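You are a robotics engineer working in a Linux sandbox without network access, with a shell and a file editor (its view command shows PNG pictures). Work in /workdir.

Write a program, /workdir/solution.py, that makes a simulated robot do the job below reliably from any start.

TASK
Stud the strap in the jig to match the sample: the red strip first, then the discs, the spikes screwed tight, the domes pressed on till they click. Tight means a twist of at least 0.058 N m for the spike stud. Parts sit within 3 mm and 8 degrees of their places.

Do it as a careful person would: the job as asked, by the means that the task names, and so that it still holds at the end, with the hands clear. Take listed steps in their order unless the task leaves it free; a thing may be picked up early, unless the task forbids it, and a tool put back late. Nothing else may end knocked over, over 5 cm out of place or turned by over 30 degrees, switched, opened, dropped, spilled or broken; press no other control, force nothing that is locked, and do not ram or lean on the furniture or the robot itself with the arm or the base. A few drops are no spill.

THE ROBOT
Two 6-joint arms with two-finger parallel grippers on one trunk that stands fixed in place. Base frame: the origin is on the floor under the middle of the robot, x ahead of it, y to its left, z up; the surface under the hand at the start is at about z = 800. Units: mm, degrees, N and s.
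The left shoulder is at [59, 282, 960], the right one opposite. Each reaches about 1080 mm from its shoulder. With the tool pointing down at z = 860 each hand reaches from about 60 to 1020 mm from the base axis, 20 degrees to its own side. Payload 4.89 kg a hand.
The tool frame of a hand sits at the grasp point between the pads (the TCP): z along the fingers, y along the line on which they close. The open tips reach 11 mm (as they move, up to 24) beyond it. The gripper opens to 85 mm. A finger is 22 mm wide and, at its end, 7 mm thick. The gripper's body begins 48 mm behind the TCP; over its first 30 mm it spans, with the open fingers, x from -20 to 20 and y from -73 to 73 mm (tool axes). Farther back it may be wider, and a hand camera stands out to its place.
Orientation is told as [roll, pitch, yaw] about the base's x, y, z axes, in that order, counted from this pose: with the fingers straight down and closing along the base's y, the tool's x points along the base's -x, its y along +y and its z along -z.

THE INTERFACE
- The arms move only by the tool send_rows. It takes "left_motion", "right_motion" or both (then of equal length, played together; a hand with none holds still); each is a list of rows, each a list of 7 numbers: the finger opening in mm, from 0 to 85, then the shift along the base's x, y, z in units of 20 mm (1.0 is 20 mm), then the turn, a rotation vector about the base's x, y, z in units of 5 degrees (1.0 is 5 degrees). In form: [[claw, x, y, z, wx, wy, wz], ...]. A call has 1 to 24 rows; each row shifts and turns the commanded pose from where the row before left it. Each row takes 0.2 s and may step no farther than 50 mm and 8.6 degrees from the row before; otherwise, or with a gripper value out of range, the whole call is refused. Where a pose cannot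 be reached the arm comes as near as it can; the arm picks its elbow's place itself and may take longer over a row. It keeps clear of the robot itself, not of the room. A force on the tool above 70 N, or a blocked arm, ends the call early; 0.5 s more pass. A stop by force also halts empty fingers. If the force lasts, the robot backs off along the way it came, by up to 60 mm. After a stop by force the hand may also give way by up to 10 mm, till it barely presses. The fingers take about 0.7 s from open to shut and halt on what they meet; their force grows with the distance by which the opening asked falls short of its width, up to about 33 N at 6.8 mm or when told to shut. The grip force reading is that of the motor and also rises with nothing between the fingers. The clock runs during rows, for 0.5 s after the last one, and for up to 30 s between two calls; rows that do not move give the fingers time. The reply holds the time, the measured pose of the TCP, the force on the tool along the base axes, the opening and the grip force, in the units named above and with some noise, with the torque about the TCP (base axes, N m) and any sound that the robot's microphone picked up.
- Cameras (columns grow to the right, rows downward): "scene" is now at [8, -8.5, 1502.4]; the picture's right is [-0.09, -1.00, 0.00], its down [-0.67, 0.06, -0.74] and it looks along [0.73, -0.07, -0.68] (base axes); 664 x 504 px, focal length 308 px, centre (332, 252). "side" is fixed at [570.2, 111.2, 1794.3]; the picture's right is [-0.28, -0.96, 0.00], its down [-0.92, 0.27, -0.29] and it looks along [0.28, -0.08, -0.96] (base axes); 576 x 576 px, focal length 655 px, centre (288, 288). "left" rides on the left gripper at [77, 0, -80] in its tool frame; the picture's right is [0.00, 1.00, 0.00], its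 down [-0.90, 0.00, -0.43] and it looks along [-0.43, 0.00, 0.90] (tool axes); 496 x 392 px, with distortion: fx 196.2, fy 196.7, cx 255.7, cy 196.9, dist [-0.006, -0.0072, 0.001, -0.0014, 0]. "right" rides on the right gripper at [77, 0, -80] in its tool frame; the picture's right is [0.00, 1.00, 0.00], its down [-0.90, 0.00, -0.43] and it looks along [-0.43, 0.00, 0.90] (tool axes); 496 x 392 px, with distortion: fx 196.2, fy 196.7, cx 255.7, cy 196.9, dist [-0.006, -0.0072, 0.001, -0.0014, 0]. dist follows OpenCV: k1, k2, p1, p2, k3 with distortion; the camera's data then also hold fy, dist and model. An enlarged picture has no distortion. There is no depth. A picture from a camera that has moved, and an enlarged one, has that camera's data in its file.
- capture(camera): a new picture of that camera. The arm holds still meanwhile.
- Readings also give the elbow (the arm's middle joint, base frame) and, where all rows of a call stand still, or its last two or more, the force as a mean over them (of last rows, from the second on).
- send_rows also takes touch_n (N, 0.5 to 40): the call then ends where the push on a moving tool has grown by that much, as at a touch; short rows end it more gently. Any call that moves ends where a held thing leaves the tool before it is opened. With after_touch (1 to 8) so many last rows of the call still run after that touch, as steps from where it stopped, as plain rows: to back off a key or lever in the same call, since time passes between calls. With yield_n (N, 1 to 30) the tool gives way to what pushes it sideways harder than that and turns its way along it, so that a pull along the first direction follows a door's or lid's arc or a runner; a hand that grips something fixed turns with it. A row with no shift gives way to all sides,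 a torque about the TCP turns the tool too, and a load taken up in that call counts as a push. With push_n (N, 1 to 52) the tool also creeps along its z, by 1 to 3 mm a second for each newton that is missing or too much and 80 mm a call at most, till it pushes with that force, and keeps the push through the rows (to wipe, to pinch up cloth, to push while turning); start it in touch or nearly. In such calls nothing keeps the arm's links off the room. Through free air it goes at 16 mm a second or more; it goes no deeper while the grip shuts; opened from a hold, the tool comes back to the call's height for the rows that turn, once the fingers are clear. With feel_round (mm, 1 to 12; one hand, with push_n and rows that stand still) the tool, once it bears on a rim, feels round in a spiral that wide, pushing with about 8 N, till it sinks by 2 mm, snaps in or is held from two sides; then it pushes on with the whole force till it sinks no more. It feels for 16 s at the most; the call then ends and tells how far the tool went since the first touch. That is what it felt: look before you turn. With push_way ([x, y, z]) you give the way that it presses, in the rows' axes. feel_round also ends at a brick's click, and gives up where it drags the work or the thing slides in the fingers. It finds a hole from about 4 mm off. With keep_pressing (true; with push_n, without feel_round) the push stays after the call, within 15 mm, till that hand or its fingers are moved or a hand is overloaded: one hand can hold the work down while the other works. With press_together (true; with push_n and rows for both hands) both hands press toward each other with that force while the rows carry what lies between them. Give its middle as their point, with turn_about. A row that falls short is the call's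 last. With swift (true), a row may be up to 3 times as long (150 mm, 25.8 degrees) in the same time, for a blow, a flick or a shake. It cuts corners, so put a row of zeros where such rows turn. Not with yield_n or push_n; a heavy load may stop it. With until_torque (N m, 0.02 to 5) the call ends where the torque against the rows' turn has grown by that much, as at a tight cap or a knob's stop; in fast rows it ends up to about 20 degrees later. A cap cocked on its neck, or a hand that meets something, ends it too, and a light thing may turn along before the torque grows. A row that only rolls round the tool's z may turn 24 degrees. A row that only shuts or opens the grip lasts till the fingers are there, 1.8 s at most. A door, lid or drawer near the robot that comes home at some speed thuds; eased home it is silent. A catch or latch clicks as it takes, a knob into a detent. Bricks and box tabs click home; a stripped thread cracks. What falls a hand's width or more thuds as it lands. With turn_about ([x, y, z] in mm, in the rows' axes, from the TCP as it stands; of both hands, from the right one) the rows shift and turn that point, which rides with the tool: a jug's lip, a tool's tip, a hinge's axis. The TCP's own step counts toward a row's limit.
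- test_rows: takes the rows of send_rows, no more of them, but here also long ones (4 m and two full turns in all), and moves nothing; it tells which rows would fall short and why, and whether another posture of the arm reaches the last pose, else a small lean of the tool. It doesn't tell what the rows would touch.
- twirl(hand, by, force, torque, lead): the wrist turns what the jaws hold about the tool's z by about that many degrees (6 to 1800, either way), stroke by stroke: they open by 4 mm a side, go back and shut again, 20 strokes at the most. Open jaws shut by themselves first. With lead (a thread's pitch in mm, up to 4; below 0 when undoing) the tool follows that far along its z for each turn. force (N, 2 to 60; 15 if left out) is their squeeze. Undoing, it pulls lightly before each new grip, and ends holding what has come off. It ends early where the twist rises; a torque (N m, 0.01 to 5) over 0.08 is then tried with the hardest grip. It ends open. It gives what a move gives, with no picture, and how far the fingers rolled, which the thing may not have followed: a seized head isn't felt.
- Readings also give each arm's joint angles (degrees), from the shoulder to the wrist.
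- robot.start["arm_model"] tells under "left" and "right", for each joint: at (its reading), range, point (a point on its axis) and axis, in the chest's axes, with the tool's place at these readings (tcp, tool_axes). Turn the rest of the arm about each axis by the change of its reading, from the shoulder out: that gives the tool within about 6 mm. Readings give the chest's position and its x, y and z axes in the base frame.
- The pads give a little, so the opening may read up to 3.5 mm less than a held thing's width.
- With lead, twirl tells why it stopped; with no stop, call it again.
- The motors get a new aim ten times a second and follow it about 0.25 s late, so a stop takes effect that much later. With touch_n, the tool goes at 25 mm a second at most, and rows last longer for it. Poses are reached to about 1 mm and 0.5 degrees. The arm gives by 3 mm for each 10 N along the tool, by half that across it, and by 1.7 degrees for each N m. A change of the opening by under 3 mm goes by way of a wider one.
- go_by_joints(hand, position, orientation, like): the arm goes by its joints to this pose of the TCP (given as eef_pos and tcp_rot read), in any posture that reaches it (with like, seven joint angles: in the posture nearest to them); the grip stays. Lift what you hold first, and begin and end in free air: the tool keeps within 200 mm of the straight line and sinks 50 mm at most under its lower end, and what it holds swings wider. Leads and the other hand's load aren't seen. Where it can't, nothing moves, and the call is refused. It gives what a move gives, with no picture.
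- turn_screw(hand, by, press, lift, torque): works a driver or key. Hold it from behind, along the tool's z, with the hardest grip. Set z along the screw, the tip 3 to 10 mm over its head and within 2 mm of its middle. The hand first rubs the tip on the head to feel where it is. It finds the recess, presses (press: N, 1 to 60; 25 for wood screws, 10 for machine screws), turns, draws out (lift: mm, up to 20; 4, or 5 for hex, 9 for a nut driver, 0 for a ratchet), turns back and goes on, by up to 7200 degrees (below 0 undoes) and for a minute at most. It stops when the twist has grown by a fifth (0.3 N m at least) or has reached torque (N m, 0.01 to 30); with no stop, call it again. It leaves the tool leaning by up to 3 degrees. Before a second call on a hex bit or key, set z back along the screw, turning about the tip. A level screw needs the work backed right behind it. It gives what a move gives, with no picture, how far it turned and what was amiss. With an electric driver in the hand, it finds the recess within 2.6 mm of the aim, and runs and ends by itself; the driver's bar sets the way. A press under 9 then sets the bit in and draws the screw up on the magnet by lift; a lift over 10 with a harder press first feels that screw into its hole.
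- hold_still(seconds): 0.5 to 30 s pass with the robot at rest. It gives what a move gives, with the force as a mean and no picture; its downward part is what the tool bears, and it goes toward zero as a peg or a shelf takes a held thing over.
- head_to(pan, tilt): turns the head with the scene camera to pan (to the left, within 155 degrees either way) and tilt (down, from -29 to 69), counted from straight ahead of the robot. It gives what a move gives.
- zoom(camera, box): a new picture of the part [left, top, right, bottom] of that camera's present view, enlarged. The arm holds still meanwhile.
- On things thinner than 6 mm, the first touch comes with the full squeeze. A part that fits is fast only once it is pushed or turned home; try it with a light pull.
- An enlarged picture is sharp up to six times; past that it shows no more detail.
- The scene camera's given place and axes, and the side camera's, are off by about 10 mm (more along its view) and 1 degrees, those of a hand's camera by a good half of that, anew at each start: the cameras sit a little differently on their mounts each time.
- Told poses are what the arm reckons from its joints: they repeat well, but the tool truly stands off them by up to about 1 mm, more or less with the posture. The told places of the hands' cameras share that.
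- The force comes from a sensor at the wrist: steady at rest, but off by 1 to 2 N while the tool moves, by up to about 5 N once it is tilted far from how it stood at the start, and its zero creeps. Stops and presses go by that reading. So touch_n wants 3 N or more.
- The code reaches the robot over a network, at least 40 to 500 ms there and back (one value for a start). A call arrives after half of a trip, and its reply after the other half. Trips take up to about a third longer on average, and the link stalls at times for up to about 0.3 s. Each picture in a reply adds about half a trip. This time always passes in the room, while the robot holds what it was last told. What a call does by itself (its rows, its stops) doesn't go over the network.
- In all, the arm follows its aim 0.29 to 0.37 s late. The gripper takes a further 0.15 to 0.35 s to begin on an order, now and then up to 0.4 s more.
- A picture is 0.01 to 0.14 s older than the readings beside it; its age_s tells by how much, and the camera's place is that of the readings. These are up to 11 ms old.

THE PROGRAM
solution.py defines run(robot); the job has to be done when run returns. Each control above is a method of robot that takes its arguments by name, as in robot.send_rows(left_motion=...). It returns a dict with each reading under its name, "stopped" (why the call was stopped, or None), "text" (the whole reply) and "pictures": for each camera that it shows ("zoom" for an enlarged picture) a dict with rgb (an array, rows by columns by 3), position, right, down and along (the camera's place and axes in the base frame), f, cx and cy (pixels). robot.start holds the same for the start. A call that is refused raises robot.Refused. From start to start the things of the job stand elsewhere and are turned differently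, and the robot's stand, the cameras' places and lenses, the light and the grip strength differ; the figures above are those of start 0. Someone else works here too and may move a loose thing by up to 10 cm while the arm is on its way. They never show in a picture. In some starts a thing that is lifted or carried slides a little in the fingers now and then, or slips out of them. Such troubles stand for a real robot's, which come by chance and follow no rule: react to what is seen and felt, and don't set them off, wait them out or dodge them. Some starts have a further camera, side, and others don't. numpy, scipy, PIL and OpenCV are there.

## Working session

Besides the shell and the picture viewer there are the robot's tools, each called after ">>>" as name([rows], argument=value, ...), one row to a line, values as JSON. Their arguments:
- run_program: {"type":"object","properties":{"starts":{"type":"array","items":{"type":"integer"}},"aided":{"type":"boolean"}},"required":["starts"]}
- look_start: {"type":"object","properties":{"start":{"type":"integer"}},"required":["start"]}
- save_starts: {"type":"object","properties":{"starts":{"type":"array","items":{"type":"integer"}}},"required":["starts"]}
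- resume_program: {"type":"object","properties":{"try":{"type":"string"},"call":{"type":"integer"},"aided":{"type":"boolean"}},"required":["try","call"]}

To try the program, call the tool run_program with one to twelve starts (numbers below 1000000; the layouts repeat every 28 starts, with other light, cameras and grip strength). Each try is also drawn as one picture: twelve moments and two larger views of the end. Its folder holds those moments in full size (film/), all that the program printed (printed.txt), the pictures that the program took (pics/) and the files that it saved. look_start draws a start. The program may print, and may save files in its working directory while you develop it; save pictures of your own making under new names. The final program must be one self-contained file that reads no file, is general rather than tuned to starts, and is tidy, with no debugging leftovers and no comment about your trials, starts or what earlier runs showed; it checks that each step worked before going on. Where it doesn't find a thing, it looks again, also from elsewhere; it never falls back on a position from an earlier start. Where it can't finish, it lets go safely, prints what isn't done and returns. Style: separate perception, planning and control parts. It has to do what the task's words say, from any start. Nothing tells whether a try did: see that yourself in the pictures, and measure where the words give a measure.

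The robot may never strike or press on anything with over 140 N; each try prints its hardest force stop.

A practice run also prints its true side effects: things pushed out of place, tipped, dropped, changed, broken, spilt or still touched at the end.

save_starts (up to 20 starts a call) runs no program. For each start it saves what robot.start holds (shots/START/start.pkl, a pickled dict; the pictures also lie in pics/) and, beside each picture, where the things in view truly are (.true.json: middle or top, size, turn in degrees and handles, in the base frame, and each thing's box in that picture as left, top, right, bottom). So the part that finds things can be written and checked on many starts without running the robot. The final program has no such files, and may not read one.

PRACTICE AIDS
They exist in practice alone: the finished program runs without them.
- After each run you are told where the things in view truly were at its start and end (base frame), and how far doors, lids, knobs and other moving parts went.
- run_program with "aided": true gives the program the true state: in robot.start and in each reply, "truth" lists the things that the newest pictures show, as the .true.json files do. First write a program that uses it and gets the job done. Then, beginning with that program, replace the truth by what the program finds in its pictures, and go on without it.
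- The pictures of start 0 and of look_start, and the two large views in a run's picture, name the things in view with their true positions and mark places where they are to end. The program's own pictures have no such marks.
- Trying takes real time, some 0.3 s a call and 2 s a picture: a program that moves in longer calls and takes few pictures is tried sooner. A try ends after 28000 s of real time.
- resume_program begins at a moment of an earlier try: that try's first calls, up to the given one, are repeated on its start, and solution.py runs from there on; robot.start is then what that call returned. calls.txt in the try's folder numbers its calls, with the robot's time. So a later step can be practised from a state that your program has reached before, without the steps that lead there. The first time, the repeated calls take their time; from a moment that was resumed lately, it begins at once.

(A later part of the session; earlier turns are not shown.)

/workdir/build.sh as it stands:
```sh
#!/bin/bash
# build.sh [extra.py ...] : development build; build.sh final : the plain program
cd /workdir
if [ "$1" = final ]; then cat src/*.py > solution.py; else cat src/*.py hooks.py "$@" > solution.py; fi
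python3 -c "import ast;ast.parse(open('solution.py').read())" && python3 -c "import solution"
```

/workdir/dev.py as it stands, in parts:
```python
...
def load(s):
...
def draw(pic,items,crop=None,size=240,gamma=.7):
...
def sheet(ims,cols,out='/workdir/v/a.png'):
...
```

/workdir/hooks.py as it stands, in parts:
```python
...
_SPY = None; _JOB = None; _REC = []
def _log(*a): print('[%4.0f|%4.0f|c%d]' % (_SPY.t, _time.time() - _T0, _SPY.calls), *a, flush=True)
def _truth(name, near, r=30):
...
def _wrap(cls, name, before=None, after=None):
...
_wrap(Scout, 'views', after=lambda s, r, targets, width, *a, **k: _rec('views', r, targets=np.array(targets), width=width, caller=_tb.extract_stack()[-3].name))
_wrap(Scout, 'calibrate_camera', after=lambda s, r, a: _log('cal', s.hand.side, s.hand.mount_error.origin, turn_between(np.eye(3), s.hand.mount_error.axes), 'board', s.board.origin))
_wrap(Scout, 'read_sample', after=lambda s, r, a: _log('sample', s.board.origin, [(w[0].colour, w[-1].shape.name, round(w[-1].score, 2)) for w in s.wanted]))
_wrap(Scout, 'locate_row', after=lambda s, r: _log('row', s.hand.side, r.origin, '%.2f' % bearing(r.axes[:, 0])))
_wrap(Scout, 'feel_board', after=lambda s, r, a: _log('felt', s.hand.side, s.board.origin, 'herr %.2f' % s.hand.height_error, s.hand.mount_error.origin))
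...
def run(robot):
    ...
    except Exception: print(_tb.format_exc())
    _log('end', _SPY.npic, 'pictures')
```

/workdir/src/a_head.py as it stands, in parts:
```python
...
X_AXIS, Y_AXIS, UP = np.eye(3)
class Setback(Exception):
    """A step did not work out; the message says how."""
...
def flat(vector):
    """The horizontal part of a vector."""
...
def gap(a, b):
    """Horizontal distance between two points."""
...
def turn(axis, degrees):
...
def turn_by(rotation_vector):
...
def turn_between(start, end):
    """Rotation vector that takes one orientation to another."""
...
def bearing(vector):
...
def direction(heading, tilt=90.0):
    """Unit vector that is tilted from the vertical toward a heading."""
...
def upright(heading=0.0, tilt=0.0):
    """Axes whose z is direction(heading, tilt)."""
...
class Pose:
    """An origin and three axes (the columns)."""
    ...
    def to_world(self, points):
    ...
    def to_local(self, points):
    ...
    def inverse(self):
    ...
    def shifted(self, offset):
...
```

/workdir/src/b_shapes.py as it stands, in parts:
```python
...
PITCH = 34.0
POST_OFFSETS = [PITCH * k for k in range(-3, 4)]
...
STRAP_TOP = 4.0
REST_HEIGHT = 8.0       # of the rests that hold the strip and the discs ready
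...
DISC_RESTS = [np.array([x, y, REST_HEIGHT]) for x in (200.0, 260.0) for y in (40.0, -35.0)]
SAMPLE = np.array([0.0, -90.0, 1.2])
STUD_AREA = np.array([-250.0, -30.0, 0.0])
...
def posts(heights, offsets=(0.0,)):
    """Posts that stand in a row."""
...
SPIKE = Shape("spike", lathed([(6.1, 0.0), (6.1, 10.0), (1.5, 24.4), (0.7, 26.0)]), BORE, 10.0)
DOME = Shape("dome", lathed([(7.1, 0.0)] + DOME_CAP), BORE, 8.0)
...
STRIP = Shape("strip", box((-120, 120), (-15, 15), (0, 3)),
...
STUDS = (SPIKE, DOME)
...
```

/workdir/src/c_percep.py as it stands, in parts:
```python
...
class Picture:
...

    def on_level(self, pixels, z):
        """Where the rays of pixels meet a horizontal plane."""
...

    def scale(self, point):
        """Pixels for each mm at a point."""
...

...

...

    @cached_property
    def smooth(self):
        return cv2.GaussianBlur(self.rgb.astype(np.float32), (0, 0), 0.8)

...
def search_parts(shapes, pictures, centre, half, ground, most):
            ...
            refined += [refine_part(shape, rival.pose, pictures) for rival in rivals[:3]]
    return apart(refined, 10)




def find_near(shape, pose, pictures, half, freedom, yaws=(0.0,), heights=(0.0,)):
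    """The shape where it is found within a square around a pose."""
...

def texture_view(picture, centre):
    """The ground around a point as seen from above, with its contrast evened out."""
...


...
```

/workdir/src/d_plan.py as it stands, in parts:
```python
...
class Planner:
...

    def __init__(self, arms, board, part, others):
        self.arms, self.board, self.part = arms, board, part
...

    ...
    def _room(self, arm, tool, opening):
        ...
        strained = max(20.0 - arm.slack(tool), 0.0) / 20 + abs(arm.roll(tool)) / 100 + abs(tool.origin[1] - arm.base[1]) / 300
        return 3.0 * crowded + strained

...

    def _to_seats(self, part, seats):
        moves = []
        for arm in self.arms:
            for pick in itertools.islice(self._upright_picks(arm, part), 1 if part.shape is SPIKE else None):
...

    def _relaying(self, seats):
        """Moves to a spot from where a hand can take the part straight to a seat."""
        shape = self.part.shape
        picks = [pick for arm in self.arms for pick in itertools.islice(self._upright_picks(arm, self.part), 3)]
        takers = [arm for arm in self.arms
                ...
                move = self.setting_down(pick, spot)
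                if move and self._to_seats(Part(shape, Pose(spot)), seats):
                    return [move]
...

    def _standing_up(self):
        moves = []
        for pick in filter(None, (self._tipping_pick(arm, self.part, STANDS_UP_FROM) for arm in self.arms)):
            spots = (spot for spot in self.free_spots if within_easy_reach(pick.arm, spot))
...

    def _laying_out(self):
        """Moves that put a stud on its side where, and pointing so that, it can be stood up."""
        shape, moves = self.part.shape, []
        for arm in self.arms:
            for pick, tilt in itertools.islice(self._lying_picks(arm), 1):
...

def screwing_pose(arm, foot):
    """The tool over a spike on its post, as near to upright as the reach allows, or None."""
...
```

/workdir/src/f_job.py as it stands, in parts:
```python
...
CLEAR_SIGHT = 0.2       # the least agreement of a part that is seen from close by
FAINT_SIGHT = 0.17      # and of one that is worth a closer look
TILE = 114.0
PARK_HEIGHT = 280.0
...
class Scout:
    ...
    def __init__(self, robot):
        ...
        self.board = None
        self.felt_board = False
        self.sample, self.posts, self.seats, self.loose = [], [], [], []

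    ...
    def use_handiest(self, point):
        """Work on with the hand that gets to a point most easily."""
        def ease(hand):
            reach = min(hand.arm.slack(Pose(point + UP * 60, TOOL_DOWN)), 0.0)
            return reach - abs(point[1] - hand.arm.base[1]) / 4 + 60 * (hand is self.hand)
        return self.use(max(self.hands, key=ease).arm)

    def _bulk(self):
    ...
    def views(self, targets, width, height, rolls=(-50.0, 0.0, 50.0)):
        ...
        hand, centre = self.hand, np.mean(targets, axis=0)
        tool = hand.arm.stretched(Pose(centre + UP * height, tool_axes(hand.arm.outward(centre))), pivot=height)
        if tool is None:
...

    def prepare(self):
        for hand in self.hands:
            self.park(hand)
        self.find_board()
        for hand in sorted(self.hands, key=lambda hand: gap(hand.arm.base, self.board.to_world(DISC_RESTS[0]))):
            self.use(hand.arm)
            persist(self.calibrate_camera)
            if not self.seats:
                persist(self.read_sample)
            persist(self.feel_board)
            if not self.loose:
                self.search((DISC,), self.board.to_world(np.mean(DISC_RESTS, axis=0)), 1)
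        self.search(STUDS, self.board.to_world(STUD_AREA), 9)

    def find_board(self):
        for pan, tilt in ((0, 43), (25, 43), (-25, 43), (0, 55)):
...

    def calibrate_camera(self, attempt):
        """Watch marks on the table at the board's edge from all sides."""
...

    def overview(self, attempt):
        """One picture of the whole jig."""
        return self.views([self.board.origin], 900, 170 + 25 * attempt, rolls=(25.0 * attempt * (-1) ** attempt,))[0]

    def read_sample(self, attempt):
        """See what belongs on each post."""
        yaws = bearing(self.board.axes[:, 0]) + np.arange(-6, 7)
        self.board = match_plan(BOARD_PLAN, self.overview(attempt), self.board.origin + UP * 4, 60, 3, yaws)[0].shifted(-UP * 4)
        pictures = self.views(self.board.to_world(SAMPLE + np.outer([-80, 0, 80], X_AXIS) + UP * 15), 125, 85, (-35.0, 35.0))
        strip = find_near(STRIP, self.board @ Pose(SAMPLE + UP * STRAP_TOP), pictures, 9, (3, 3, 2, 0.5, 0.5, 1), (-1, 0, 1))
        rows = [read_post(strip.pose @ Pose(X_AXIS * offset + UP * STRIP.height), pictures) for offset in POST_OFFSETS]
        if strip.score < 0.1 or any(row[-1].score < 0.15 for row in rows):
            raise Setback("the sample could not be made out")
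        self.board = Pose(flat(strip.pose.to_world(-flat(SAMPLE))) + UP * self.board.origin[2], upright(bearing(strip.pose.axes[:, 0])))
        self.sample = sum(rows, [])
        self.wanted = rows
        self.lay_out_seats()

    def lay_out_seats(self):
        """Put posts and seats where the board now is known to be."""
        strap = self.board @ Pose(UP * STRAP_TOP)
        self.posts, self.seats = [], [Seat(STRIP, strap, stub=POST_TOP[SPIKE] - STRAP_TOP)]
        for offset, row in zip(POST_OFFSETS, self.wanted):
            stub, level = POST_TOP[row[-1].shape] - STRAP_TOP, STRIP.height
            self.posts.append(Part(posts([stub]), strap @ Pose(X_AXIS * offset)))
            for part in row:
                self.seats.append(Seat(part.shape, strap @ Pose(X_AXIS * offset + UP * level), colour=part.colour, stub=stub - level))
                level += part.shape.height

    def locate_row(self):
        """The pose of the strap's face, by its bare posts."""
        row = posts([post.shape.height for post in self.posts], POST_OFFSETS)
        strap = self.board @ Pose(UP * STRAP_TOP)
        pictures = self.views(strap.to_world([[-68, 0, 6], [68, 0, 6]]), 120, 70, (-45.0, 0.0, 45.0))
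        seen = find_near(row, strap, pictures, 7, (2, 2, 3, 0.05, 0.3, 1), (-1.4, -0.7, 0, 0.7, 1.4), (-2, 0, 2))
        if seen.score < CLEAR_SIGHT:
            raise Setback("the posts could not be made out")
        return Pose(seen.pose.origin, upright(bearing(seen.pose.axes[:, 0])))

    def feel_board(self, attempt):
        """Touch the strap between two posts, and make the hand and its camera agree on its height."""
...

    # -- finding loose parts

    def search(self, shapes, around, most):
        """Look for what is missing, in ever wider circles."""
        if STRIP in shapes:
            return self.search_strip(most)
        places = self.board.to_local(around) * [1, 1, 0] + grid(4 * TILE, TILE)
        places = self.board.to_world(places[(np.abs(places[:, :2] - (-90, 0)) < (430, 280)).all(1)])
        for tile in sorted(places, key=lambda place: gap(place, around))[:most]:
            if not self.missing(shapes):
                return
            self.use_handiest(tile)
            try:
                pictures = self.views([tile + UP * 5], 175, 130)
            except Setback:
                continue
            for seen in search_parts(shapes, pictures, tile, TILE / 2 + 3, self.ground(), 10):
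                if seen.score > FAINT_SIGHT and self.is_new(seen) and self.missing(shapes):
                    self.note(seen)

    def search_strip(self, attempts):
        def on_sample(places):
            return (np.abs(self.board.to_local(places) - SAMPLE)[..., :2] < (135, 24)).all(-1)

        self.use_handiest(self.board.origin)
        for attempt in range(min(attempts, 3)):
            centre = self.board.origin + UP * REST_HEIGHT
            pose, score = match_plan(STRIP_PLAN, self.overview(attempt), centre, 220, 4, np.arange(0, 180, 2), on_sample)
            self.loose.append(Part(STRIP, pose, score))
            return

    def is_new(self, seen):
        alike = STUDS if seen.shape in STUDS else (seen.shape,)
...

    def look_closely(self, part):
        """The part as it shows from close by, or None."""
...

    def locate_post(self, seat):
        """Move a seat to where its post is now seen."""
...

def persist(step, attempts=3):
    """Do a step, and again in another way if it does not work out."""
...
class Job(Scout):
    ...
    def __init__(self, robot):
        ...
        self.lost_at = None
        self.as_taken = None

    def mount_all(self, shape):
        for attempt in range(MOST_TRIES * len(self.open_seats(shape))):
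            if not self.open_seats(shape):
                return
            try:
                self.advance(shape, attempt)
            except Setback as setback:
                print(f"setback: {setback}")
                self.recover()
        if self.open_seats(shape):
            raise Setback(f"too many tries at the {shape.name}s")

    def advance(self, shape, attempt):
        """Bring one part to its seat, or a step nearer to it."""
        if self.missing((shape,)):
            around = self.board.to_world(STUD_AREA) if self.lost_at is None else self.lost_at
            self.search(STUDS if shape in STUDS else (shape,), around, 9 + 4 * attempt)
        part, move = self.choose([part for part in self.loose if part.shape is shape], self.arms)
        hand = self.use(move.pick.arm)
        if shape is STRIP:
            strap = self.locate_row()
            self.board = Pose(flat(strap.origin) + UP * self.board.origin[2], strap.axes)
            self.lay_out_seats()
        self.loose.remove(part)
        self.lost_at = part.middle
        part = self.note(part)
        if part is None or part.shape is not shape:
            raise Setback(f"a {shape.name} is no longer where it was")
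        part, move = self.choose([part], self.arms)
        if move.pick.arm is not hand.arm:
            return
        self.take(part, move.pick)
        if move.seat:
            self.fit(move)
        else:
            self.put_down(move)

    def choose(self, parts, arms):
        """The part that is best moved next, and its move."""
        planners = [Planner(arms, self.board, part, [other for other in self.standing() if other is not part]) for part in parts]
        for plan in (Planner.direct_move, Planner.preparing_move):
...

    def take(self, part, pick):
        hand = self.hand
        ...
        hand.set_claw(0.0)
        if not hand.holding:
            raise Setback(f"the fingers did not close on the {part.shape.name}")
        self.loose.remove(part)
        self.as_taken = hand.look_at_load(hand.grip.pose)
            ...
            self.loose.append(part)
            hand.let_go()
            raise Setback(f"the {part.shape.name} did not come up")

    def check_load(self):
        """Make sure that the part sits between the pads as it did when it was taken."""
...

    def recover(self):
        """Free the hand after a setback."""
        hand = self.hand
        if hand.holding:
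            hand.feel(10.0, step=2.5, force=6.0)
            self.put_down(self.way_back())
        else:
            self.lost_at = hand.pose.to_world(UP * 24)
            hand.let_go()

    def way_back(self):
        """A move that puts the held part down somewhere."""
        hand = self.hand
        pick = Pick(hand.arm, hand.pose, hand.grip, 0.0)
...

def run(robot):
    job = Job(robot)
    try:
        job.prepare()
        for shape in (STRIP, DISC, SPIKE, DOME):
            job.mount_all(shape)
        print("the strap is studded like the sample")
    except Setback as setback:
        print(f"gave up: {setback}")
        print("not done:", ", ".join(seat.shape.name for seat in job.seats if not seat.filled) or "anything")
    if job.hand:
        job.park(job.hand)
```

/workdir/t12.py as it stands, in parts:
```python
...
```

```bash
cd /workdir && cat > t13.py <<'E'
from t12 import *
def cal(P,centre,nf):
    tr=track_marks(P,centre);f0=[p.focal for p in P]
    def seen(v,tr):
        for p,f in zip(P,f0):
            p.camera=p.told@Pose(v[:3],turn_by(v[3:6]));p.focal=f*(1+(v[6]/100 if nf else 0))
        return triangulate(P,tr)
    v=np.zeros(7)
    for limit in (6,2,1.2,.8):
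        r=least_squares(lambda v:np.append(seen(v,tr)[1].ravel(),v[6]*1e-3),v,loss='soft_l1',f_scale=limit/3);v=r.x
        tr=tr[:,np.linalg.norm(seen(v,tr)[1],axis=-1).max(0)<limit]
    pts,res=seen(v,tr);h=np.sort(pts[:,2])
    print(nf,v,tr.shape[1],'rms %.3f'%np.sqrt((res**2).sum()/np.isfinite(tr).sum()),np.median(h[h<h[len(h)//8]+2.5]).round(2),np.isfinite(tr[...,0]).sum(1))
    for p,f in zip(P,f0):p.focal=f;p.camera=p.told
import os
def cals(run):
    ns=sorted(int(f[:3]) for f in os.listdir(f'runs/{run}/pics') if f.endswith('zoom.png'))
    out=[]
    for n in ns:
        d=json.load(open(f'runs/{run}/pics/{n:03d}_zoom.json'))
        out.append((n,d))
    return out
for run,ns in (('017_start3',(8,10,13,15,18,20,23)),('017_start3',(89,91,94,96,98,101,103))):
    P=[rpic(run,n) for n in ns];c=P[6].told.origin.copy();c[2]-=190
    for nf in (0,1): cal(P,c,nf)
L=cals('017_start8')
for first in (0,40):
    P=[rpic('017_start8',n) for n,_ in L[first:first+7]];c=P[6].told.origin.copy();c[2]-=190
    print([p.focal for p in P],c)
    for nf in (0,1): cal(P,c,nf)
E
python3 t13.py
```

```text
0 [ 4.42  3.61  4.05 -0.31 -0.04  0.04  0.  ] 100 rms 0.201 800.31 [100  96  95  93  75  72  94]
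1 [ 4.44  3.61  3.93 -0.31 -0.04  0.04  0.08] 100 rms 0.200 800.31 [100  96  95  93  75  72  94]
0 [ 3.39 10.43  2.67 -0.15  0.35 -0.03  0.  ] 125 rms 0.170 800.76 [125  58  89 124 123   0 124]
1 [ 3.44 10.46  3.14 -0.14  0.33 -0.03 -0.26] 126 rms 0.171 800.74 [126  59  90 125 124   0 125]
[425.3, 421.4, 488.6, 489.4, 486.3, 422.8, 416.4] [720.6 -32.7 805.2]
0 [ 4.94 -3.55 -5.34  0.59  0.52 -0.3   0.  ] 144 rms 0.270 800.14 [144 111 129 141 125 138 140]
1 [ 4.92 -3.56 -5.52  0.59  0.53 -0.3   0.1 ] 144 rms 0.270 800.15 [144 111 129 141 125 138 140]
[420.8, 416.4, 559.6, 775.0, 635.7, 701.2, 726.9] [767.   23.4 779. ]/workdir/t13.py:13: RuntimeWarning: invalid value encountered in scalar divide
  print(nf,v,tr.shape[1],'rms %.3f'%np.sqrt((res**2).sum()/np.isfinite(tr).sum()),np.median(h[h<h[len(h)//8]+2.5]).round(2),np.isfinite(tr[...,0]).sum(1))
Traceback (most recent call last):
  File "/workdir/t13.py", line 30, in <module>
    for nf in (0,1): cal(P,c,nf)
                     ~~~^^^^^^^^
  File "/workdir/t13.py", line 13, in cal
    print(nf,v,tr.shape[1],'rms %.3f'%np.sqrt((res**2).sum()/np.isfinite(tr).sum()),np.median(h[h<h[len(h)//8]+2.5]).round(2),np.isfinite(tr[...,0]).sum(1))
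                                                                                                  ~^^^^^^^^^^^
IndexError: index 0 is out of bounds for axis 0 with size 0
```

```bash
cd /workdir && cat > t13.py <<'E'
from t12 import *
H=[12,9,12,9,12,9,12]
me0=np.array([3.41,10.4,2.68,-0.15,0.34,-0.03])
mk=lambda v:Pose(v[:3],turn_by(v[3:6]))
strap=Pose(np.array([615,90,815.]),upright(90))
R=[rpic('017_start3',n) for n in (106,107,109,110,112,113)]
obs=[]
ims=[]
for i,p in enumerate(R):
    p.camera=p.told@mk(me0);items=[]
    for k,(o,h) in enumerate(zip(POST_OFFSETS,H)):
        foot=strap@Pose(X_AXIS*o);sh=posts([h])
        if not p.contains(p.project(foot.origin+UP*h/2),35):continue
        s=np.array([p.camera.axes@[a,b,0] for a in np.arange(-3,3.1,.1) for b in np.arange(-3,3.1,.1)])
        sc=agreement_map(sh,foot,[p],s,0.25);f=fit_outline(sh,foot.shifted(s[sc.argmax()]),[p],(.5,.5,.5,.01,.01,.01),(.5,.4,.3,.3))
        a=agreement(sh,f,[p])[0]
        if a>.25:obs.append((i,k,p.project(f.origin+UP*h/2)));items.append((sh,f))
        print(i,k,'%.2f'%a,p.camera.axes.T@(f.origin-foot.origin))
    ims.append(draw(p,items))
sheet(ims,3)
P=[rpic('017_start3',n) for n in (89,91,94,96,98,101,103)];c=P[6].told.origin-UP*190
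for p in P:p.camera=p.told@mk(me0)
tr=track_marks(P,c);print(np.isfinite(tr[...,0]).sum(1))
tr=tr[:,np.linalg.norm(triangulate(P,tr)[1],axis=-1).max(0)<1.2]
f0=[p.focal for p in P+R]
def res(v,w,nf):
    for p,f in zip(P+R,f0):p.camera=p.told@mk(v);p.focal=f*(1+nf*v[10]/100)
    st=Pose(v[6:9],upright(v[9]))
    a=np.array([R[i].project(st.to_world([POST_OFFSETS[k],0,H[k]/2]))-u for i,k,u in obs]).ravel()
    b=triangulate(P,tr)[1].ravel()
    return np.r_[a,w*b,v[10]*1e-3]
for w,nf in ((0.0001,0),(1,0),(1,1),(30,0),(30,1)):
    v=least_squares(res,np.r_[me0,615,90,815,90,0],args=(w,nf),loss='soft_l1',f_scale=max(.5,w/2)).x
    r=res(v,1,nf);n=2*len(obs);print(w,nf,v,'row rms %.2f marks rms %.3f'%(np.sqrt((r[:n]**2).mean()),np.sqrt((r[n:]**2).sum()/np.isfinite(tr).sum())),np.median(triangulate(P,tr)[0][:,2]))
E
python3 t13.py
```

```text
0 1 0.33 [-0.16 -0.6   0.05]
0 2 0.33 [-0.01 -0.21  0.06]
1 4 0.39 [ 0.07  0.49 -0.03]
1 5 0.35 [ 0.11  0.69 -0.01]
1 6 0.39 [0.21 1.1  0.05]
2 0 0.38 [-0.84 -0.67  0.07]
2 1 0.48 [-0.33 -0.41  0.04]
2 2 0.46 [-0.05 -0.17  0.01]
3 4 0.40 [ 0.54  0.24 -0.07]
3 5 0.39 [0.8  0.35 0.05]
3 6 0.20 [ 0.99  1.37 -0.09]
4 0 0.33 [-0.98  0.16 -0.07]
4 1 0.51 [-0.59 -0.    0.05]
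4 2 0.39 [-0.29  0.03 -0.02]
5 4 0.41 [ 0.46 -0.   -0.08]
5 5 0.46 [ 0.77 -0.24  0.04]
5 6 0.50 [ 1.2  -0.21  0.01]
[132  70  96 126 128 131 130]
0.0001 0 [ 22.94  36.64 -41.45  -0.12  -6.89  15.26 615.03  89.84 867.59  73.06   0.  ] row rms 0.18 marks rms 9.142 825.8320046680869
1 0 [  4.62  10.16   3.94  -0.18   0.04  -0.   614.6   90.28 815.27  89.86   0.  ] row rms 0.71 marks rms 0.239 800.6354851065819
1 1 [  4.41  10.12   2.24  -0.21   0.12  -0.01 614.61  90.25 815.4   89.91   0.9 ] row rms 0.83 marks rms 0.224 800.7131087241819
30 0 [  4.79  10.06   3.5   -0.24   0.01  -0.01 614.5   90.28 815.64  89.87   0.  ] row rms 0.88 marks rms 0.235 800.7213692677151
30 1 [  4.42   9.96   0.85  -0.3    0.13  -0.01 614.43  90.23 816.03  89.9    1.3 ] row rms 1.16 marks rms 0.219 800.8689903598286
```

```bash
cd /workdir && cat >> t13.py <<'E'
print()
def res2(v,w,nf,z):
    return np.r_[res(v,w,nf),(v[8]-z)*10 if z else 0]
for w,nf,z in ((0.01,0,813.5),(0.01,1,813.5),(0.1,0,813.5),(0.1,1,813.5),(0.3,0,813.5),(0.3,1,813.5),(0.1,0,0),(0.1,1,0)):
    v=least_squares(res2,np.r_[me0,615,90,815,90,0],args=(w,nf,z)).x
    r=res(v,1,nf);n=2*len(obs);print(w,nf,z,v,'row rms %.2f marks rms %.3f'%(np.sqrt((r[:n]**2).mean()),np.sqrt((r[n:]**2).sum()/np.isfinite(tr).sum())),np.median(triangulate(P,tr)[0][:,2]))
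E
python3 t13.py | tail -8
```

```text
0.01 0 813.5 [  4.64  10.21   5.74  -0.01  -0.11   1.03 614.94  90.16 813.5   88.8    0.  ] row rms 0.27 marks rms 0.603 800.3419951940084
0.01 1 813.5 [  4.51  10.08   5.06  -0.06  -0.07   0.94 614.96  90.15 813.5   88.9    0.44] row rms 0.26 marks rms 0.545 800.4139601990707
0.1 0 813.5 [  3.38  10.08   5.71  -0.03   0.35   0.03 614.93  90.19 813.5   89.9    0.  ] row rms 0.27 marks rms 0.352 800.0608331712999
0.1 1 813.5 [  3.4    9.96   4.8   -0.08   0.33   0.08 614.95  90.17 813.5   89.85   0.58] row rms 0.27 marks rms 0.338 800.1918285183403
0.3 0 813.5 [  3.65   9.89   5.71  -0.1    0.28   0.03 614.9   90.23 813.52  89.89   0.  ] row rms 0.32 marks rms 0.324 800.1717916500277
0.3 1 813.5 [  3.6    9.85   4.66  -0.12   0.29   0.05 614.92  90.21 813.52  89.87   0.66] row rms 0.30 marks rms 0.318 800.2527196381722
0.1 0 0 [  3.47  10.58   4.72  -0.02   0.32   0.08 614.92  90.17 814.6   89.84   0.  ] row rms 0.27 marks rms 0.318 800.4495196588953
0.1 1 0 [  3.48  10.42   4.23  -0.05   0.31   0.11 614.94  90.16 814.43  89.82   0.41] row rms 0.27 marks rms 0.315 800.4858480812711
```

```bash
cd /workdir && cp -r src src_v2 && python3 - <<'E'
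import re
p='src/c_percep.py';s=open(p).read()
i=s.index('def texture_view')
s=s[:i]+'''def sight_posts(picture, strap):
    """The bare posts that a picture shows near the strap's pose: their middles on the strap, and their pixels."""
    lengths = [top - STRAP_TOP for top in POST_TOP.values()]
    row, sight = posts([np.mean(lengths)] * len(POST_OFFSETS), POST_OFFSETS), picture.rays(np.array(picture.rgb.shape[1::-1]) / 2)
    guesses = [find_near(row, strap.shifted(sight * depth), [picture], 14, (3, 3, 3, 0.05, 0.5, 1), (-1.5, 0, 1.5))
               for depth in range(-15, 16, 5)]
    strap, sightings = max(guesses, key=lambda guess: guess.score).pose, []
    for offset in POST_OFFSETS:
        foot = strap @ Pose(X_AXIS * offset)
        if picture.contains(picture.project(foot.origin + UP * 5), 7 * picture.scale(foot.origin)):
            seen = max((find_near(posts([length]), foot, [picture], 2.4, (1, 1, 0.01, 0.01, 0.01, 0.01)) for length in lengths),
                       key=lambda post: post.score)
            if seen.score > 0.25:
                sightings.append((picture, np.array([offset, 0.0, seen.shape.height / 2]), picture.project(seen.middle)))
    return sightings


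def fit_mount(sightings, strap, height_doubt):
    """How the camera sits off its told place and where the strap is, and by how many mm each sighting then misses."""
    doubts = np.array([5, 5, 6, 0.6, 0.6, 0.6, 20, 20, height_doubt, 3])

    def misses(values):
        error = Pose(values[:3], turn_by(values[3:6]))
        moved = Pose(strap.origin + values[6:9], upright(bearing(strap.axes[:, 0]) + values[9]))
        offsets = []
        for picture, middle, pixel in sightings:
            picture.camera = picture.told @ error
            offsets.append((picture.project(moved.to_world(middle)) - pixel) / picture.scale(moved.to_world(middle)))
        return error, moved, np.reshape(offsets, (-1, 2))

    best = least_squares(lambda values: np.append(misses(values)[2] / 0.15, values / doubts), np.zeros(10),
                         loss="soft_l1", x_scale=doubts)
    error, moved, offsets = misses(best.x)
    return error, moved, np.linalg.norm(offsets, axis=1)


def track_posts(pictures, strap):
    """Sightings of the posts by a camera that sits off its told place; each picture helps to read the next."""
    error, sightings = Pose(np.zeros(3)), []
    for picture in pictures:
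        picture.camera = picture.told @ error
        sightings += sight_posts(picture, strap)
        error, moved, misses = fit_mount(sightings, strap, 5.0)
        strap = Pose(flat(moved.origin) + UP * strap.origin[2], moved.axes)
    sightings = [sighting for sighting, miss in zip(sightings, misses) if miss < 0.6]
    if len(sightings) < 2 * len(pictures) or len({id(sighting[0]) for sighting in sightings}) < len(pictures) - 1:
        raise Setback("too few posts were made out to calibrate a camera by")
    return sightings, moved
'''
s=s.replace("    return apart(refined, 10)\n\n\n\n\n","    return apart(refined, 10)\n\n\n")
i=s.index('    def on_level');j=s.index('    def scale')
s=s[:i]+s[j:]
open(p,'w').write(s)

p='src/f_job.py';s=open(p).read()
i=s.index('    def prepare');j=s.index('    def find_board')
s=s[:i]+'''    def prepare(self):
        for hand in self.hands:
            self.park(hand)
        self.find_board()
        for hand in sorted(self.hands, key=lambda hand: gap(hand.arm.base, self.board.to_world(DISC_RESTS[0]))):
            self.use(hand.arm)
            persist(self.calibrate)
            if not self.seats:
                persist(self.read_sample)
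                self.search((DISC,), self.board.to_world(np.mean(DISC_RESTS, axis=0)), 1)
        self.search(STUDS, self.board.to_world(STUD_AREA), 9)

'''+s[j:]
i=s.index('    def calibrate_camera');j=s.index('    # -- finding loose parts')
s=s[:i]+'''    def overview(self, attempt):
        """One picture of the whole jig, another one for each attempt."""
        return self.views([self.board.origin], 900, 170 + 25 * attempt, rolls=(15.0 * attempt * (-1) ** attempt,))[0]

    def calibrate(self, attempt):
        """Find out how the hand's camera sits on its mount, by the look of the posts and the feel of the strap."""
        hand, yaws = self.hand, bearing(self.board.axes[:, 0]) + np.arange(-6, 7)
        strap = match_plan(BOARD_PLAN, self.overview(attempt), self.board.origin + UP * STRAP_TOP, 60, 3, yaws)[0]
        if not self.seats:
            self.move_board(strap.shifted(-UP * STRAP_TOP))
        pictures, spread = [], 50.0 - 10 * attempt
        for along in (-51, 51):
            first, second, third = self.views([strap.to_world([along, 0, 6])], 150, 70, (-spread, 0.0, spread))
            pictures += [second, first, third]
        sightings, strap = track_posts(pictures, strap)
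        felt = self.feel_strap(strap)
        hand.mount_error, strap, _ = fit_mount(sightings, Pose(flat(strap.origin) + UP * felt, strap.axes), 0.05)
        if self.seats:
            hand.height_error = felt - STRAP_TOP - self.board.origin[2]
        else:
            self.move_board(strap.shifted(-UP * STRAP_TOP))

    def feel_strap(self, strap):
        """Touch the strap between two posts; gives its height."""
        hand = self.hand
        spot = min(strap.to_world(np.outer([-1.5, 1.5], X_AXIS) * PITCH), key=lambda p: gap(p, hand.arm.base))
        across = min(bearing(strap.axes[:, 1]) + np.array([0, 180]), key=lambda h: -direction(h) @ flat(spot - hand.arm.base))
        tool = hand.arm.stretched(Pose(spot + UP * (fingertip(0.0) + 3), tool_axes(across)))
        hand.claw = 0.0
        self.travel(tool.shifted(UP * 30))
        touched = hand.lower_to(tool, beyond=11.0)
        felt = lowest_corner(hand.pose, 0.0)
        hand.rise(25.0)
        if not touched or abs(felt - strap.origin[2]) > 6.0:
            raise Setback("the strap was not felt where it was seen")
        return felt

    def read_sample(self, attempt):
        """See what belongs on each post."""
        targets = self.board.to_world(SAMPLE + np.outer([-80, 0, 80], X_AXIS) + UP * 15)
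        pictures = self.views(targets, 125, 85, (-35.0 - 12 * attempt, 35.0 - 12 * attempt))
        strip = find_near(STRIP, self.board @ Pose(SAMPLE + UP * STRAP_TOP), pictures, 9, (3, 3, 2, 0.5, 0.5, 1), (-1, 0, 1))
        rows = [read_post(strip.pose @ Pose(X_AXIS * offset + UP * STRIP.height), pictures) for offset in POST_OFFSETS]
        if strip.score < 0.1 or any(row[-1].score < 0.15 for row in rows):
            raise Setback("the sample could not be made out")
        strap = self.board @ Pose(UP * STRAP_TOP)
        self.sample, self.seats = sum(rows, []), [Seat(STRIP, strap, stub=POST_TOP[SPIKE] - STRAP_TOP)]
        for offset, row in zip(POST_OFFSETS, rows):
            length, level = POST_TOP[row[-1].shape] - STRAP_TOP, STRIP.height
            self.posts.append(Part(posts([length]), strap @ Pose(X_AXIS * offset)))
            for part in row:
                self.seats.append(Seat(part.shape, strap @ Pose(X_AXIS * offset + UP * level), colour=part.colour, stub=length - level))
                level += part.shape.height

    def move_board(self, pose):
        """Take the board, and all that is fixed to it, to be at another pose."""
        change, self.board = pose @ self.board.inverse(), pose
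        for part in self.sample + self.posts + self.seats:
            part.pose = change @ part.pose

    def locate_row(self):
        """Move the seats to where the bare posts are now seen."""
        row = posts([post.shape.height for post in self.posts], POST_OFFSETS)
        strap = self.board @ Pose(UP * STRAP_TOP)
        pictures = self.views(strap.to_world([[-68, 0, 6], [68, 0, 6]]), 120, 70, (-45.0, 0.0, 45.0))
        seen = find_near(row, strap, pictures, 7, (2, 2, 3, 0.05, 0.3, 1), (-1.4, -0.7, 0, 0.7, 1.4))
        if seen.score < CLEAR_SIGHT:
            raise Setback("the posts could not be made out")
        self.move_board(Pose(flat(seen.pose.origin) + UP * self.board.origin[2], upright(bearing(seen.pose.axes[:, 0]))))

    def locate_post(self, seat):
        """Move the seats by as much as one post is now seen off its place."""
        pictures = self.views([seat.pose.origin + UP * seat.stub / 2], 55, seat.stub / 2 + 50)
        seen = find_near(posts([seat.stub]), seat.pose, pictures, 5, (1.5, 1.5, 1.5, 0.01, 0.01, 0.01))
        if seen.score < CLEAR_SIGHT:
            raise Setback("a post could not be made out")
        self.move_board(self.board.shifted(flat(seen.pose.origin - seat.pose.origin)))

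'''+s[j:]
i=s.index('    def locate_post',s.index('    def look_closely'));j=s.index('def persist')
s=s[:i].rstrip()+'\n\n\n'+s[j:]
s=s.replace("        self.felt_board = False\n","")
# search
i=s.index('    def search(self');j=s.index('    def is_new')
s=s[:i]+'''    def search(self, shapes, around, most):
        """Look for what is missing, in ever wider circles, and at last at whatever faintly seemed to be it."""
        places = self.board.to_local(around) * [1, 1, 0] + grid(4 * TILE, TILE)
        places = self.board.to_world(places[(np.abs(places[:, :2] - (-90, 0)) < (430, 280)).all(1)])
        doubts = []
        for tile in sorted(places, key=lambda place: gap(place, around))[:most]:
            if self.missing(shapes) and self.use_handiest(tile):
                sightings = search_parts(shapes, self.views([tile + UP * 5], 175, 130), tile, TILE / 2 + 3, self.ground(), 10)
                doubts += [seen for seen in sightings if FAINT_SIGHT < seen.score <= LIKELY_SIGHT]
                self.follow_up([seen for seen in sightings if seen.score > LIKELY_SIGHT], shapes)
        self.follow_up(doubts, shapes)

    def follow_up(self, sightings, shapes):
        for seen in sorted(sightings, key=lambda seen: -seen.score):
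            if self.missing(shapes) and self.is_new(seen) and self.use_handiest(seen.middle):
                self.note(seen)

    def search_strip(self, attempt):
        def on_sample(places):
            return (np.abs(self.board.to_local(places) - SAMPLE)[..., :2] < (135, 24)).all(-1)

        self.use_handiest(self.board.origin)
        centre = self.board.origin + UP * REST_HEIGHT
        pose, score = match_plan(STRIP_PLAN, self.overview(attempt % 4), centre, 220, 4, np.arange(0, 180, 2), on_sample)
        self.loose.append(Part(STRIP, pose, score))

'''+s[j:]
s=s.replace('''FAINT_SIGHT = 0.17      # and of one that is worth a closer look
''','''LIKELY_SIGHT = 0.29     # of one that is worth a closer look at once
FAINT_SIGHT = 0.17      # and of one that is worth it when nothing better turns up
''')
s=s.replace('''        """Work on with the hand that gets to a point most easily."""
        def ease(hand):
            reach = min(hand.arm.slack(Pose(point + UP * 60, TOOL_DOWN)), 0.0)
            return reach - abs(point[1] - hand.arm.base[1]) / 4 + 60 * (hand is self.hand)
        return self.use(max(self.hands, key=ease).arm)
''','''        """Work on with the hand that gets over a point most easily, if any does."""
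        def ease(arm):
            reach = min(arm.slack(Pose(point + UP * 60, TOOL_DOWN)), 0.0)
            return reach - abs(point[1] - arm.base[1]) / 4 + 60 * (arm is self.hand.arm)

        arms = [arm for arm in self.arms if viewing_pose(arm, point, 50.0) and viewing_pose(arm, point, 135.0)]
        return self.use(max(arms, key=ease)) if arms else None
''')
s=s.replace("tool = hand.arm.stretched(Pose(centre + UP * height, tool_axes(hand.arm.outward(centre))), pivot=height)","tool = viewing_pose(hand.arm, centre, height)")
# advance
i=s.index('    def mount_all');j=s.index('    def take(')
s=s[:i]+'''    def mount_all(self, shape):
        setbacks = 0
        for _ in range(MOST_TRIES * len(self.open_seats(shape))):
            if not self.open_seats(shape):
                return
            try:
                self.advance(shape, setbacks)
                setbacks = 0
            except Setback as setback:
                print(f"setback: {setback}")
                setbacks += 1
                self.recover()
        if self.open_seats(shape):
            raise Setback(f"too many tries at the {shape.name}s")

    def advance(self, shape, setbacks):
        """Bring one part to its seat, or a step nearer to it."""
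        if self.missing((shape,)) and shape is STRIP:
            self.search_strip(setbacks)
        elif self.missing((shape,)):
            around = self.board.to_world(STUD_AREA) if self.lost_at is None else self.lost_at
            self.search(STUDS if shape in STUDS else (shape,), around, 5 + 4 * setbacks)
        part, move = self.choose([part for part in self.loose if part.shape is shape], self.arms, setbacks)
        hand = self.use(move.pick.arm)
        if shape is STRIP:
            self.locate_row()
        self.loose.remove(part)
        self.lost_at = part.middle
        part = self.note(part)
        if part is None or part.shape is not shape:
            raise Setback(f"a {shape.name} is no longer where it was")
        part, move = self.choose([part], [hand.arm], setbacks)
        self.take(part, move.pick)
        if move.seat:
            self.fit(move)
        else:
            self.put_down(move)

    def choose(self, parts, arms, setbacks):
        """The part that is best moved next by one of these arms, and its move; setbacks make the choice freer."""
        planners = [Planner(self.arms, self.board, part, self.standing(), max(setbacks - 1, 0)) for part in parts]
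        for plan in (Planner.direct_move, Planner.preparing_move):
            options = [(planner.part, plan(planner, arms, self.open_seats(planner.part.shape, planner.part.colour)))
                       for planner in planners if self.open_seats(planner.part.shape, planner.part.colour)]
            options = [(part, move) for part, move in options if move]
            if options:
                return min(options, key=lambda option: option[1].cost + 0.7 * (option[1].pick.arm is not self.hand.arm))
        for part in parts:
            self.loose.remove(part)
        raise Setback("there is no part that a hand can get at")

'''+s[j:]
i=s.index('    def recover');j=s.index('    def way_back')
s=s[:i]+'''    def recover(self):
        """Free the hand after a setback."""
        hand = self.hand
        for _ in range(2):
            try:
                if hand.holding and not hand.feel(10.0, step=2.5, force=6.0):
                    return self.put_down(self.way_back())
            except Setback as setback:
                print(f"setback: {setback}")
        if hand.claw < WIDE_OPEN:
            hand.let_go()

'''+s[j:]
i=s.index('def run(robot)')
s=s[:i]+'''def run(robot):
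    job = Job(robot)
    try:
        job.prepare()
        for shape in (STRIP, DISC, SPIKE, DOME):
            job.mount_all(shape)
    except Setback as setback:
        print(f"gave up: {setback}")
    undone = [seat.shape.name for seat in job.seats if not seat.filled] if job.seats else ["the whole job"]
    undone += job.faults
    print("not done: " + ", ".join(undone) if undone else "the strap is studded like the sample")
    try:
        if job.hand:
            job.park(job.hand)
    except Setback as setback:
        print(f"setback: {setback}")
'''
s=s.replace("        self.as_taken = None\n\n","        self.as_taken = None\n        self.faults = []\n\n")
s=s.replace('''        hand.let_go()
        seat.filled = True
        raise Setback("a spike does not get tight")
''','''        self.faults.append("tightening a spike")
        return True
''')
s=s.replace('''        if not hand.holding:
            raise Setback(f"the {before.shape.name} slipped out")
''','''        self.lost_at = hand.held.origin
        if not hand.holding:
            raise Setback(f"the {before.shape.name} slipped out")
''')
open(p,'w').write(s)

p='src/d_plan.py';s=open(p).read()
i=s.index('    def __init__(self, arms, board, part, others)');j=s.index('    @cached_property\n    def free_spots')
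s=s[:i]+'''    def __init__(self, arms, board, part, standing, whim=0.0):
        """A whim adds up to that much to each pose's cost by chance, so that other ways get their turn."""
        self.arms, self.board, self.part, self.whim = arms, board, part, whim
        others = [other for other in standing if other is not part]
        self.terrain = Terrain(board, others, margin=1)
        self.roomy = Terrain(board, others, margin=5)

    def direct_move(self, arms, seats):
        """The cheapest move of these arms straight to one of the seats, or None."""
        return cheapest(self._to_seats(arms, self.part, seats) if self.part.pose.tilt < 30 else [])

    def preparing_move(self, arms, seats):
        """Their cheapest move to a spot from where the part is easier to seat, or None."""
        if self.part.pose.tilt < 30:
            return cheapest(self._relaying(arms, seats))
        return cheapest(self._standing_up(arms) or self._laying_out(arms))

'''+s[j:]
s=s.replace("return 3.0 * crowded + strained","return 3.0 * crowded + strained + self.whim * np.random.random()")
s=s.replace('''    def _to_seats(self, part, seats):
        moves = []
        for arm in self.arms:''','''    def _to_seats(self, arms, part, seats):
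        moves = []
        for arm in arms:''')
s=s.replace("def _relaying(self, seats)","def _relaying(self, arms, seats)").replace("picks = [pick for arm in self.arms for pick","picks = [pick for arm in arms for pick")
s=s.replace("self._to_seats(Part(shape, Pose(spot)), seats)","self._to_seats(self.arms, Part(shape, Pose(spot)), seats)")
s=s.replace("def _standing_up(self)","def _standing_up(self, arms)").replace("STANDS_UP_FROM) for arm in self.arms)","STANDS_UP_FROM) for arm in arms)")
s=s.replace("def _laying_out(self)","def _laying_out(self, arms)").replace('''        shape, moves = self.part.shape, []
        for arm in self.arms:''','''        shape, moves = self.part.shape, []
        for arm in arms:''')
s=s.replace('''def screwing_pose''','''def viewing_pose(arm, point, height):
    """The tool over a point, leant toward it as far as the reach demands, or None."""
    return arm.stretched(Pose(point + UP * height, tool_axes(arm.outward(point))), pivot=height)


def screwing_pose''')
open(p,'w').write(s)

p='hooks.py';s=open(p).read()
s=s.replace("def _log(*a): print('[%4.0f|%4.0f|c%d]' % (_SPY.t, _time.time() - _T0, _SPY.calls), *a, flush=True)",
"""_print = print
def _log(*a):
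    with open('log.txt', 'a') as f: _print('[%4.0f|%4.0f|c%d]' % (_SPY.t, _time.time() - _T0, _SPY.calls), *a, file=f)
def print(*a):
    _log('>>>', *a); _print('%.0f' % _SPY.t, *a, flush=True)""")
s=s.replace("_wrap(Scout, 'calibrate_camera', after=lambda s, r, a: _log('cal', s.hand.side, s.hand.mount_error.origin, turn_between(np.eye(3), s.hand.mount_error.axes), 'board', s.board.origin))",
"""_wrap(Scout, 'calibrate', after=lambda s, r, a: _log('cal', s.hand.side, s.hand.mount_error.origin, turn_between(np.eye(3), s.hand.mount_error.axes), 'board', s.board.origin, 'herr %.2f' % s.hand.height_error))
_wrap(Scout, 'feel_strap', after=lambda s, r, strap: _log('  seen', strap.origin, '%.2f' % bearing(strap.axes[:, 0]), 'felt %.2f' % r))
_fm = fit_mount
def fit_mount(si, st, d):
    r = _fm(si, st, d)
    if d < 1: _log('  mount', len(si), 'miss %.2f %.2f' % (r[2].mean(), r[2].max()), r[1].origin, '%.2f' % bearing(r[1].axes[:, 0]), 'true', (_truth('waist strap', st.origin, 50) or {}).get('centre'))
    return r""")
s=s.replace("for w in s.wanted]","for w in [[p] for p in s.sample]]").replace("(w[0].colour, w[-1].shape.name, round(w[-1].score, 2))","w[0].colour or '%s %.2f' % (w[0].shape.name, w[0].score)")
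s=s.replace("_log('row', s.hand.side, r.origin, '%.2f' % bearing(r.axes[:, 0]))","_log('row', s.hand.side, s.board.origin, '%.2f' % bearing(s.board.axes[:, 0]))")
s=re.sub(r"_wrap\(Scout, 'feel_board'.*\n","",s)
s=re.sub(r"_wrap\(Scout, 'shift_board'.*\n","_wrap(Scout, 'locate_post', after=lambda s, r, seat: _log('  strap', (_truth('waist strap', s.board.origin, 50) or {}).get('centre'), 'board', s.board.origin[:2]))\n",s)
s=s.replace("    _log('end', _SPY.npic, 'pictures')","    print('end', _SPY.npic, 'pictures')")
open(p,'w').write(s)
E
cat > x_cal.py <<'E'
def _prep(self):
    for hand in self.hands: self.park(hand)
    self.find_board()
    for hand in sorted(self.hands, key=lambda hand: gap(hand.arm.base, self.board.to_world(DISC_RESTS[0]))):
        self.use(hand.arm)
        persist(self.calibrate)
        if not self.seats: persist(self.read_sample)
        try:
            self.locate_row()
            for k in (1, -1): self.locate_post(Seat(SPIKE, self.posts[3 - 3 * k].pose, stub=12.0))
        except Setback as e: print(e)
    raise Setback('enough')
Job.prepare = _prep
E
./build.sh x_cal.py && grep -n "Planner(" src/f_job.py
```

```text
323:        planners = [Planner(self.arms, self.board, part, self.standing(), max(setbacks - 1, 0)) for part in parts]
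475:        planner = Planner([hand.arm], self.board, Part(hand.grip.shape, hand.held), self.standing())
```

```bash
cd /workdir && python3 - <<'E'
p='src/f_job.py';s=open(p).read()
s=s.replace('''        part, move = self.choose([part for part in self.loose if part.shape is shape], self.arms, setbacks)
        hand''','''        part, move = self.choose([part for part in self.loose if part.shape is shape], self.arms, setbacks)
        if move is None:
            self.loose = [part for part in self.loose if part.shape is not shape]
            raise Setback(f"there is no {shape.name} that a hand can get at")
        hand''')
s=s.replace('''        part, move = self.choose([part], [hand.arm], setbacks)
''','''        part, move = self.choose([part], [hand.arm], setbacks)
        if move is None:
            raise Setback(f"the {hand.side} hand cannot get at the {shape.name}")
''')
s=s.replace('''        for part in parts:
            self.loose.remove(part)
        raise Setback("there is no part that a hand can get at")
''','''        return None, None
''')
open(p,'w').write(s)
E
./build.sh x_cal.py
```

```text
(no output)
```

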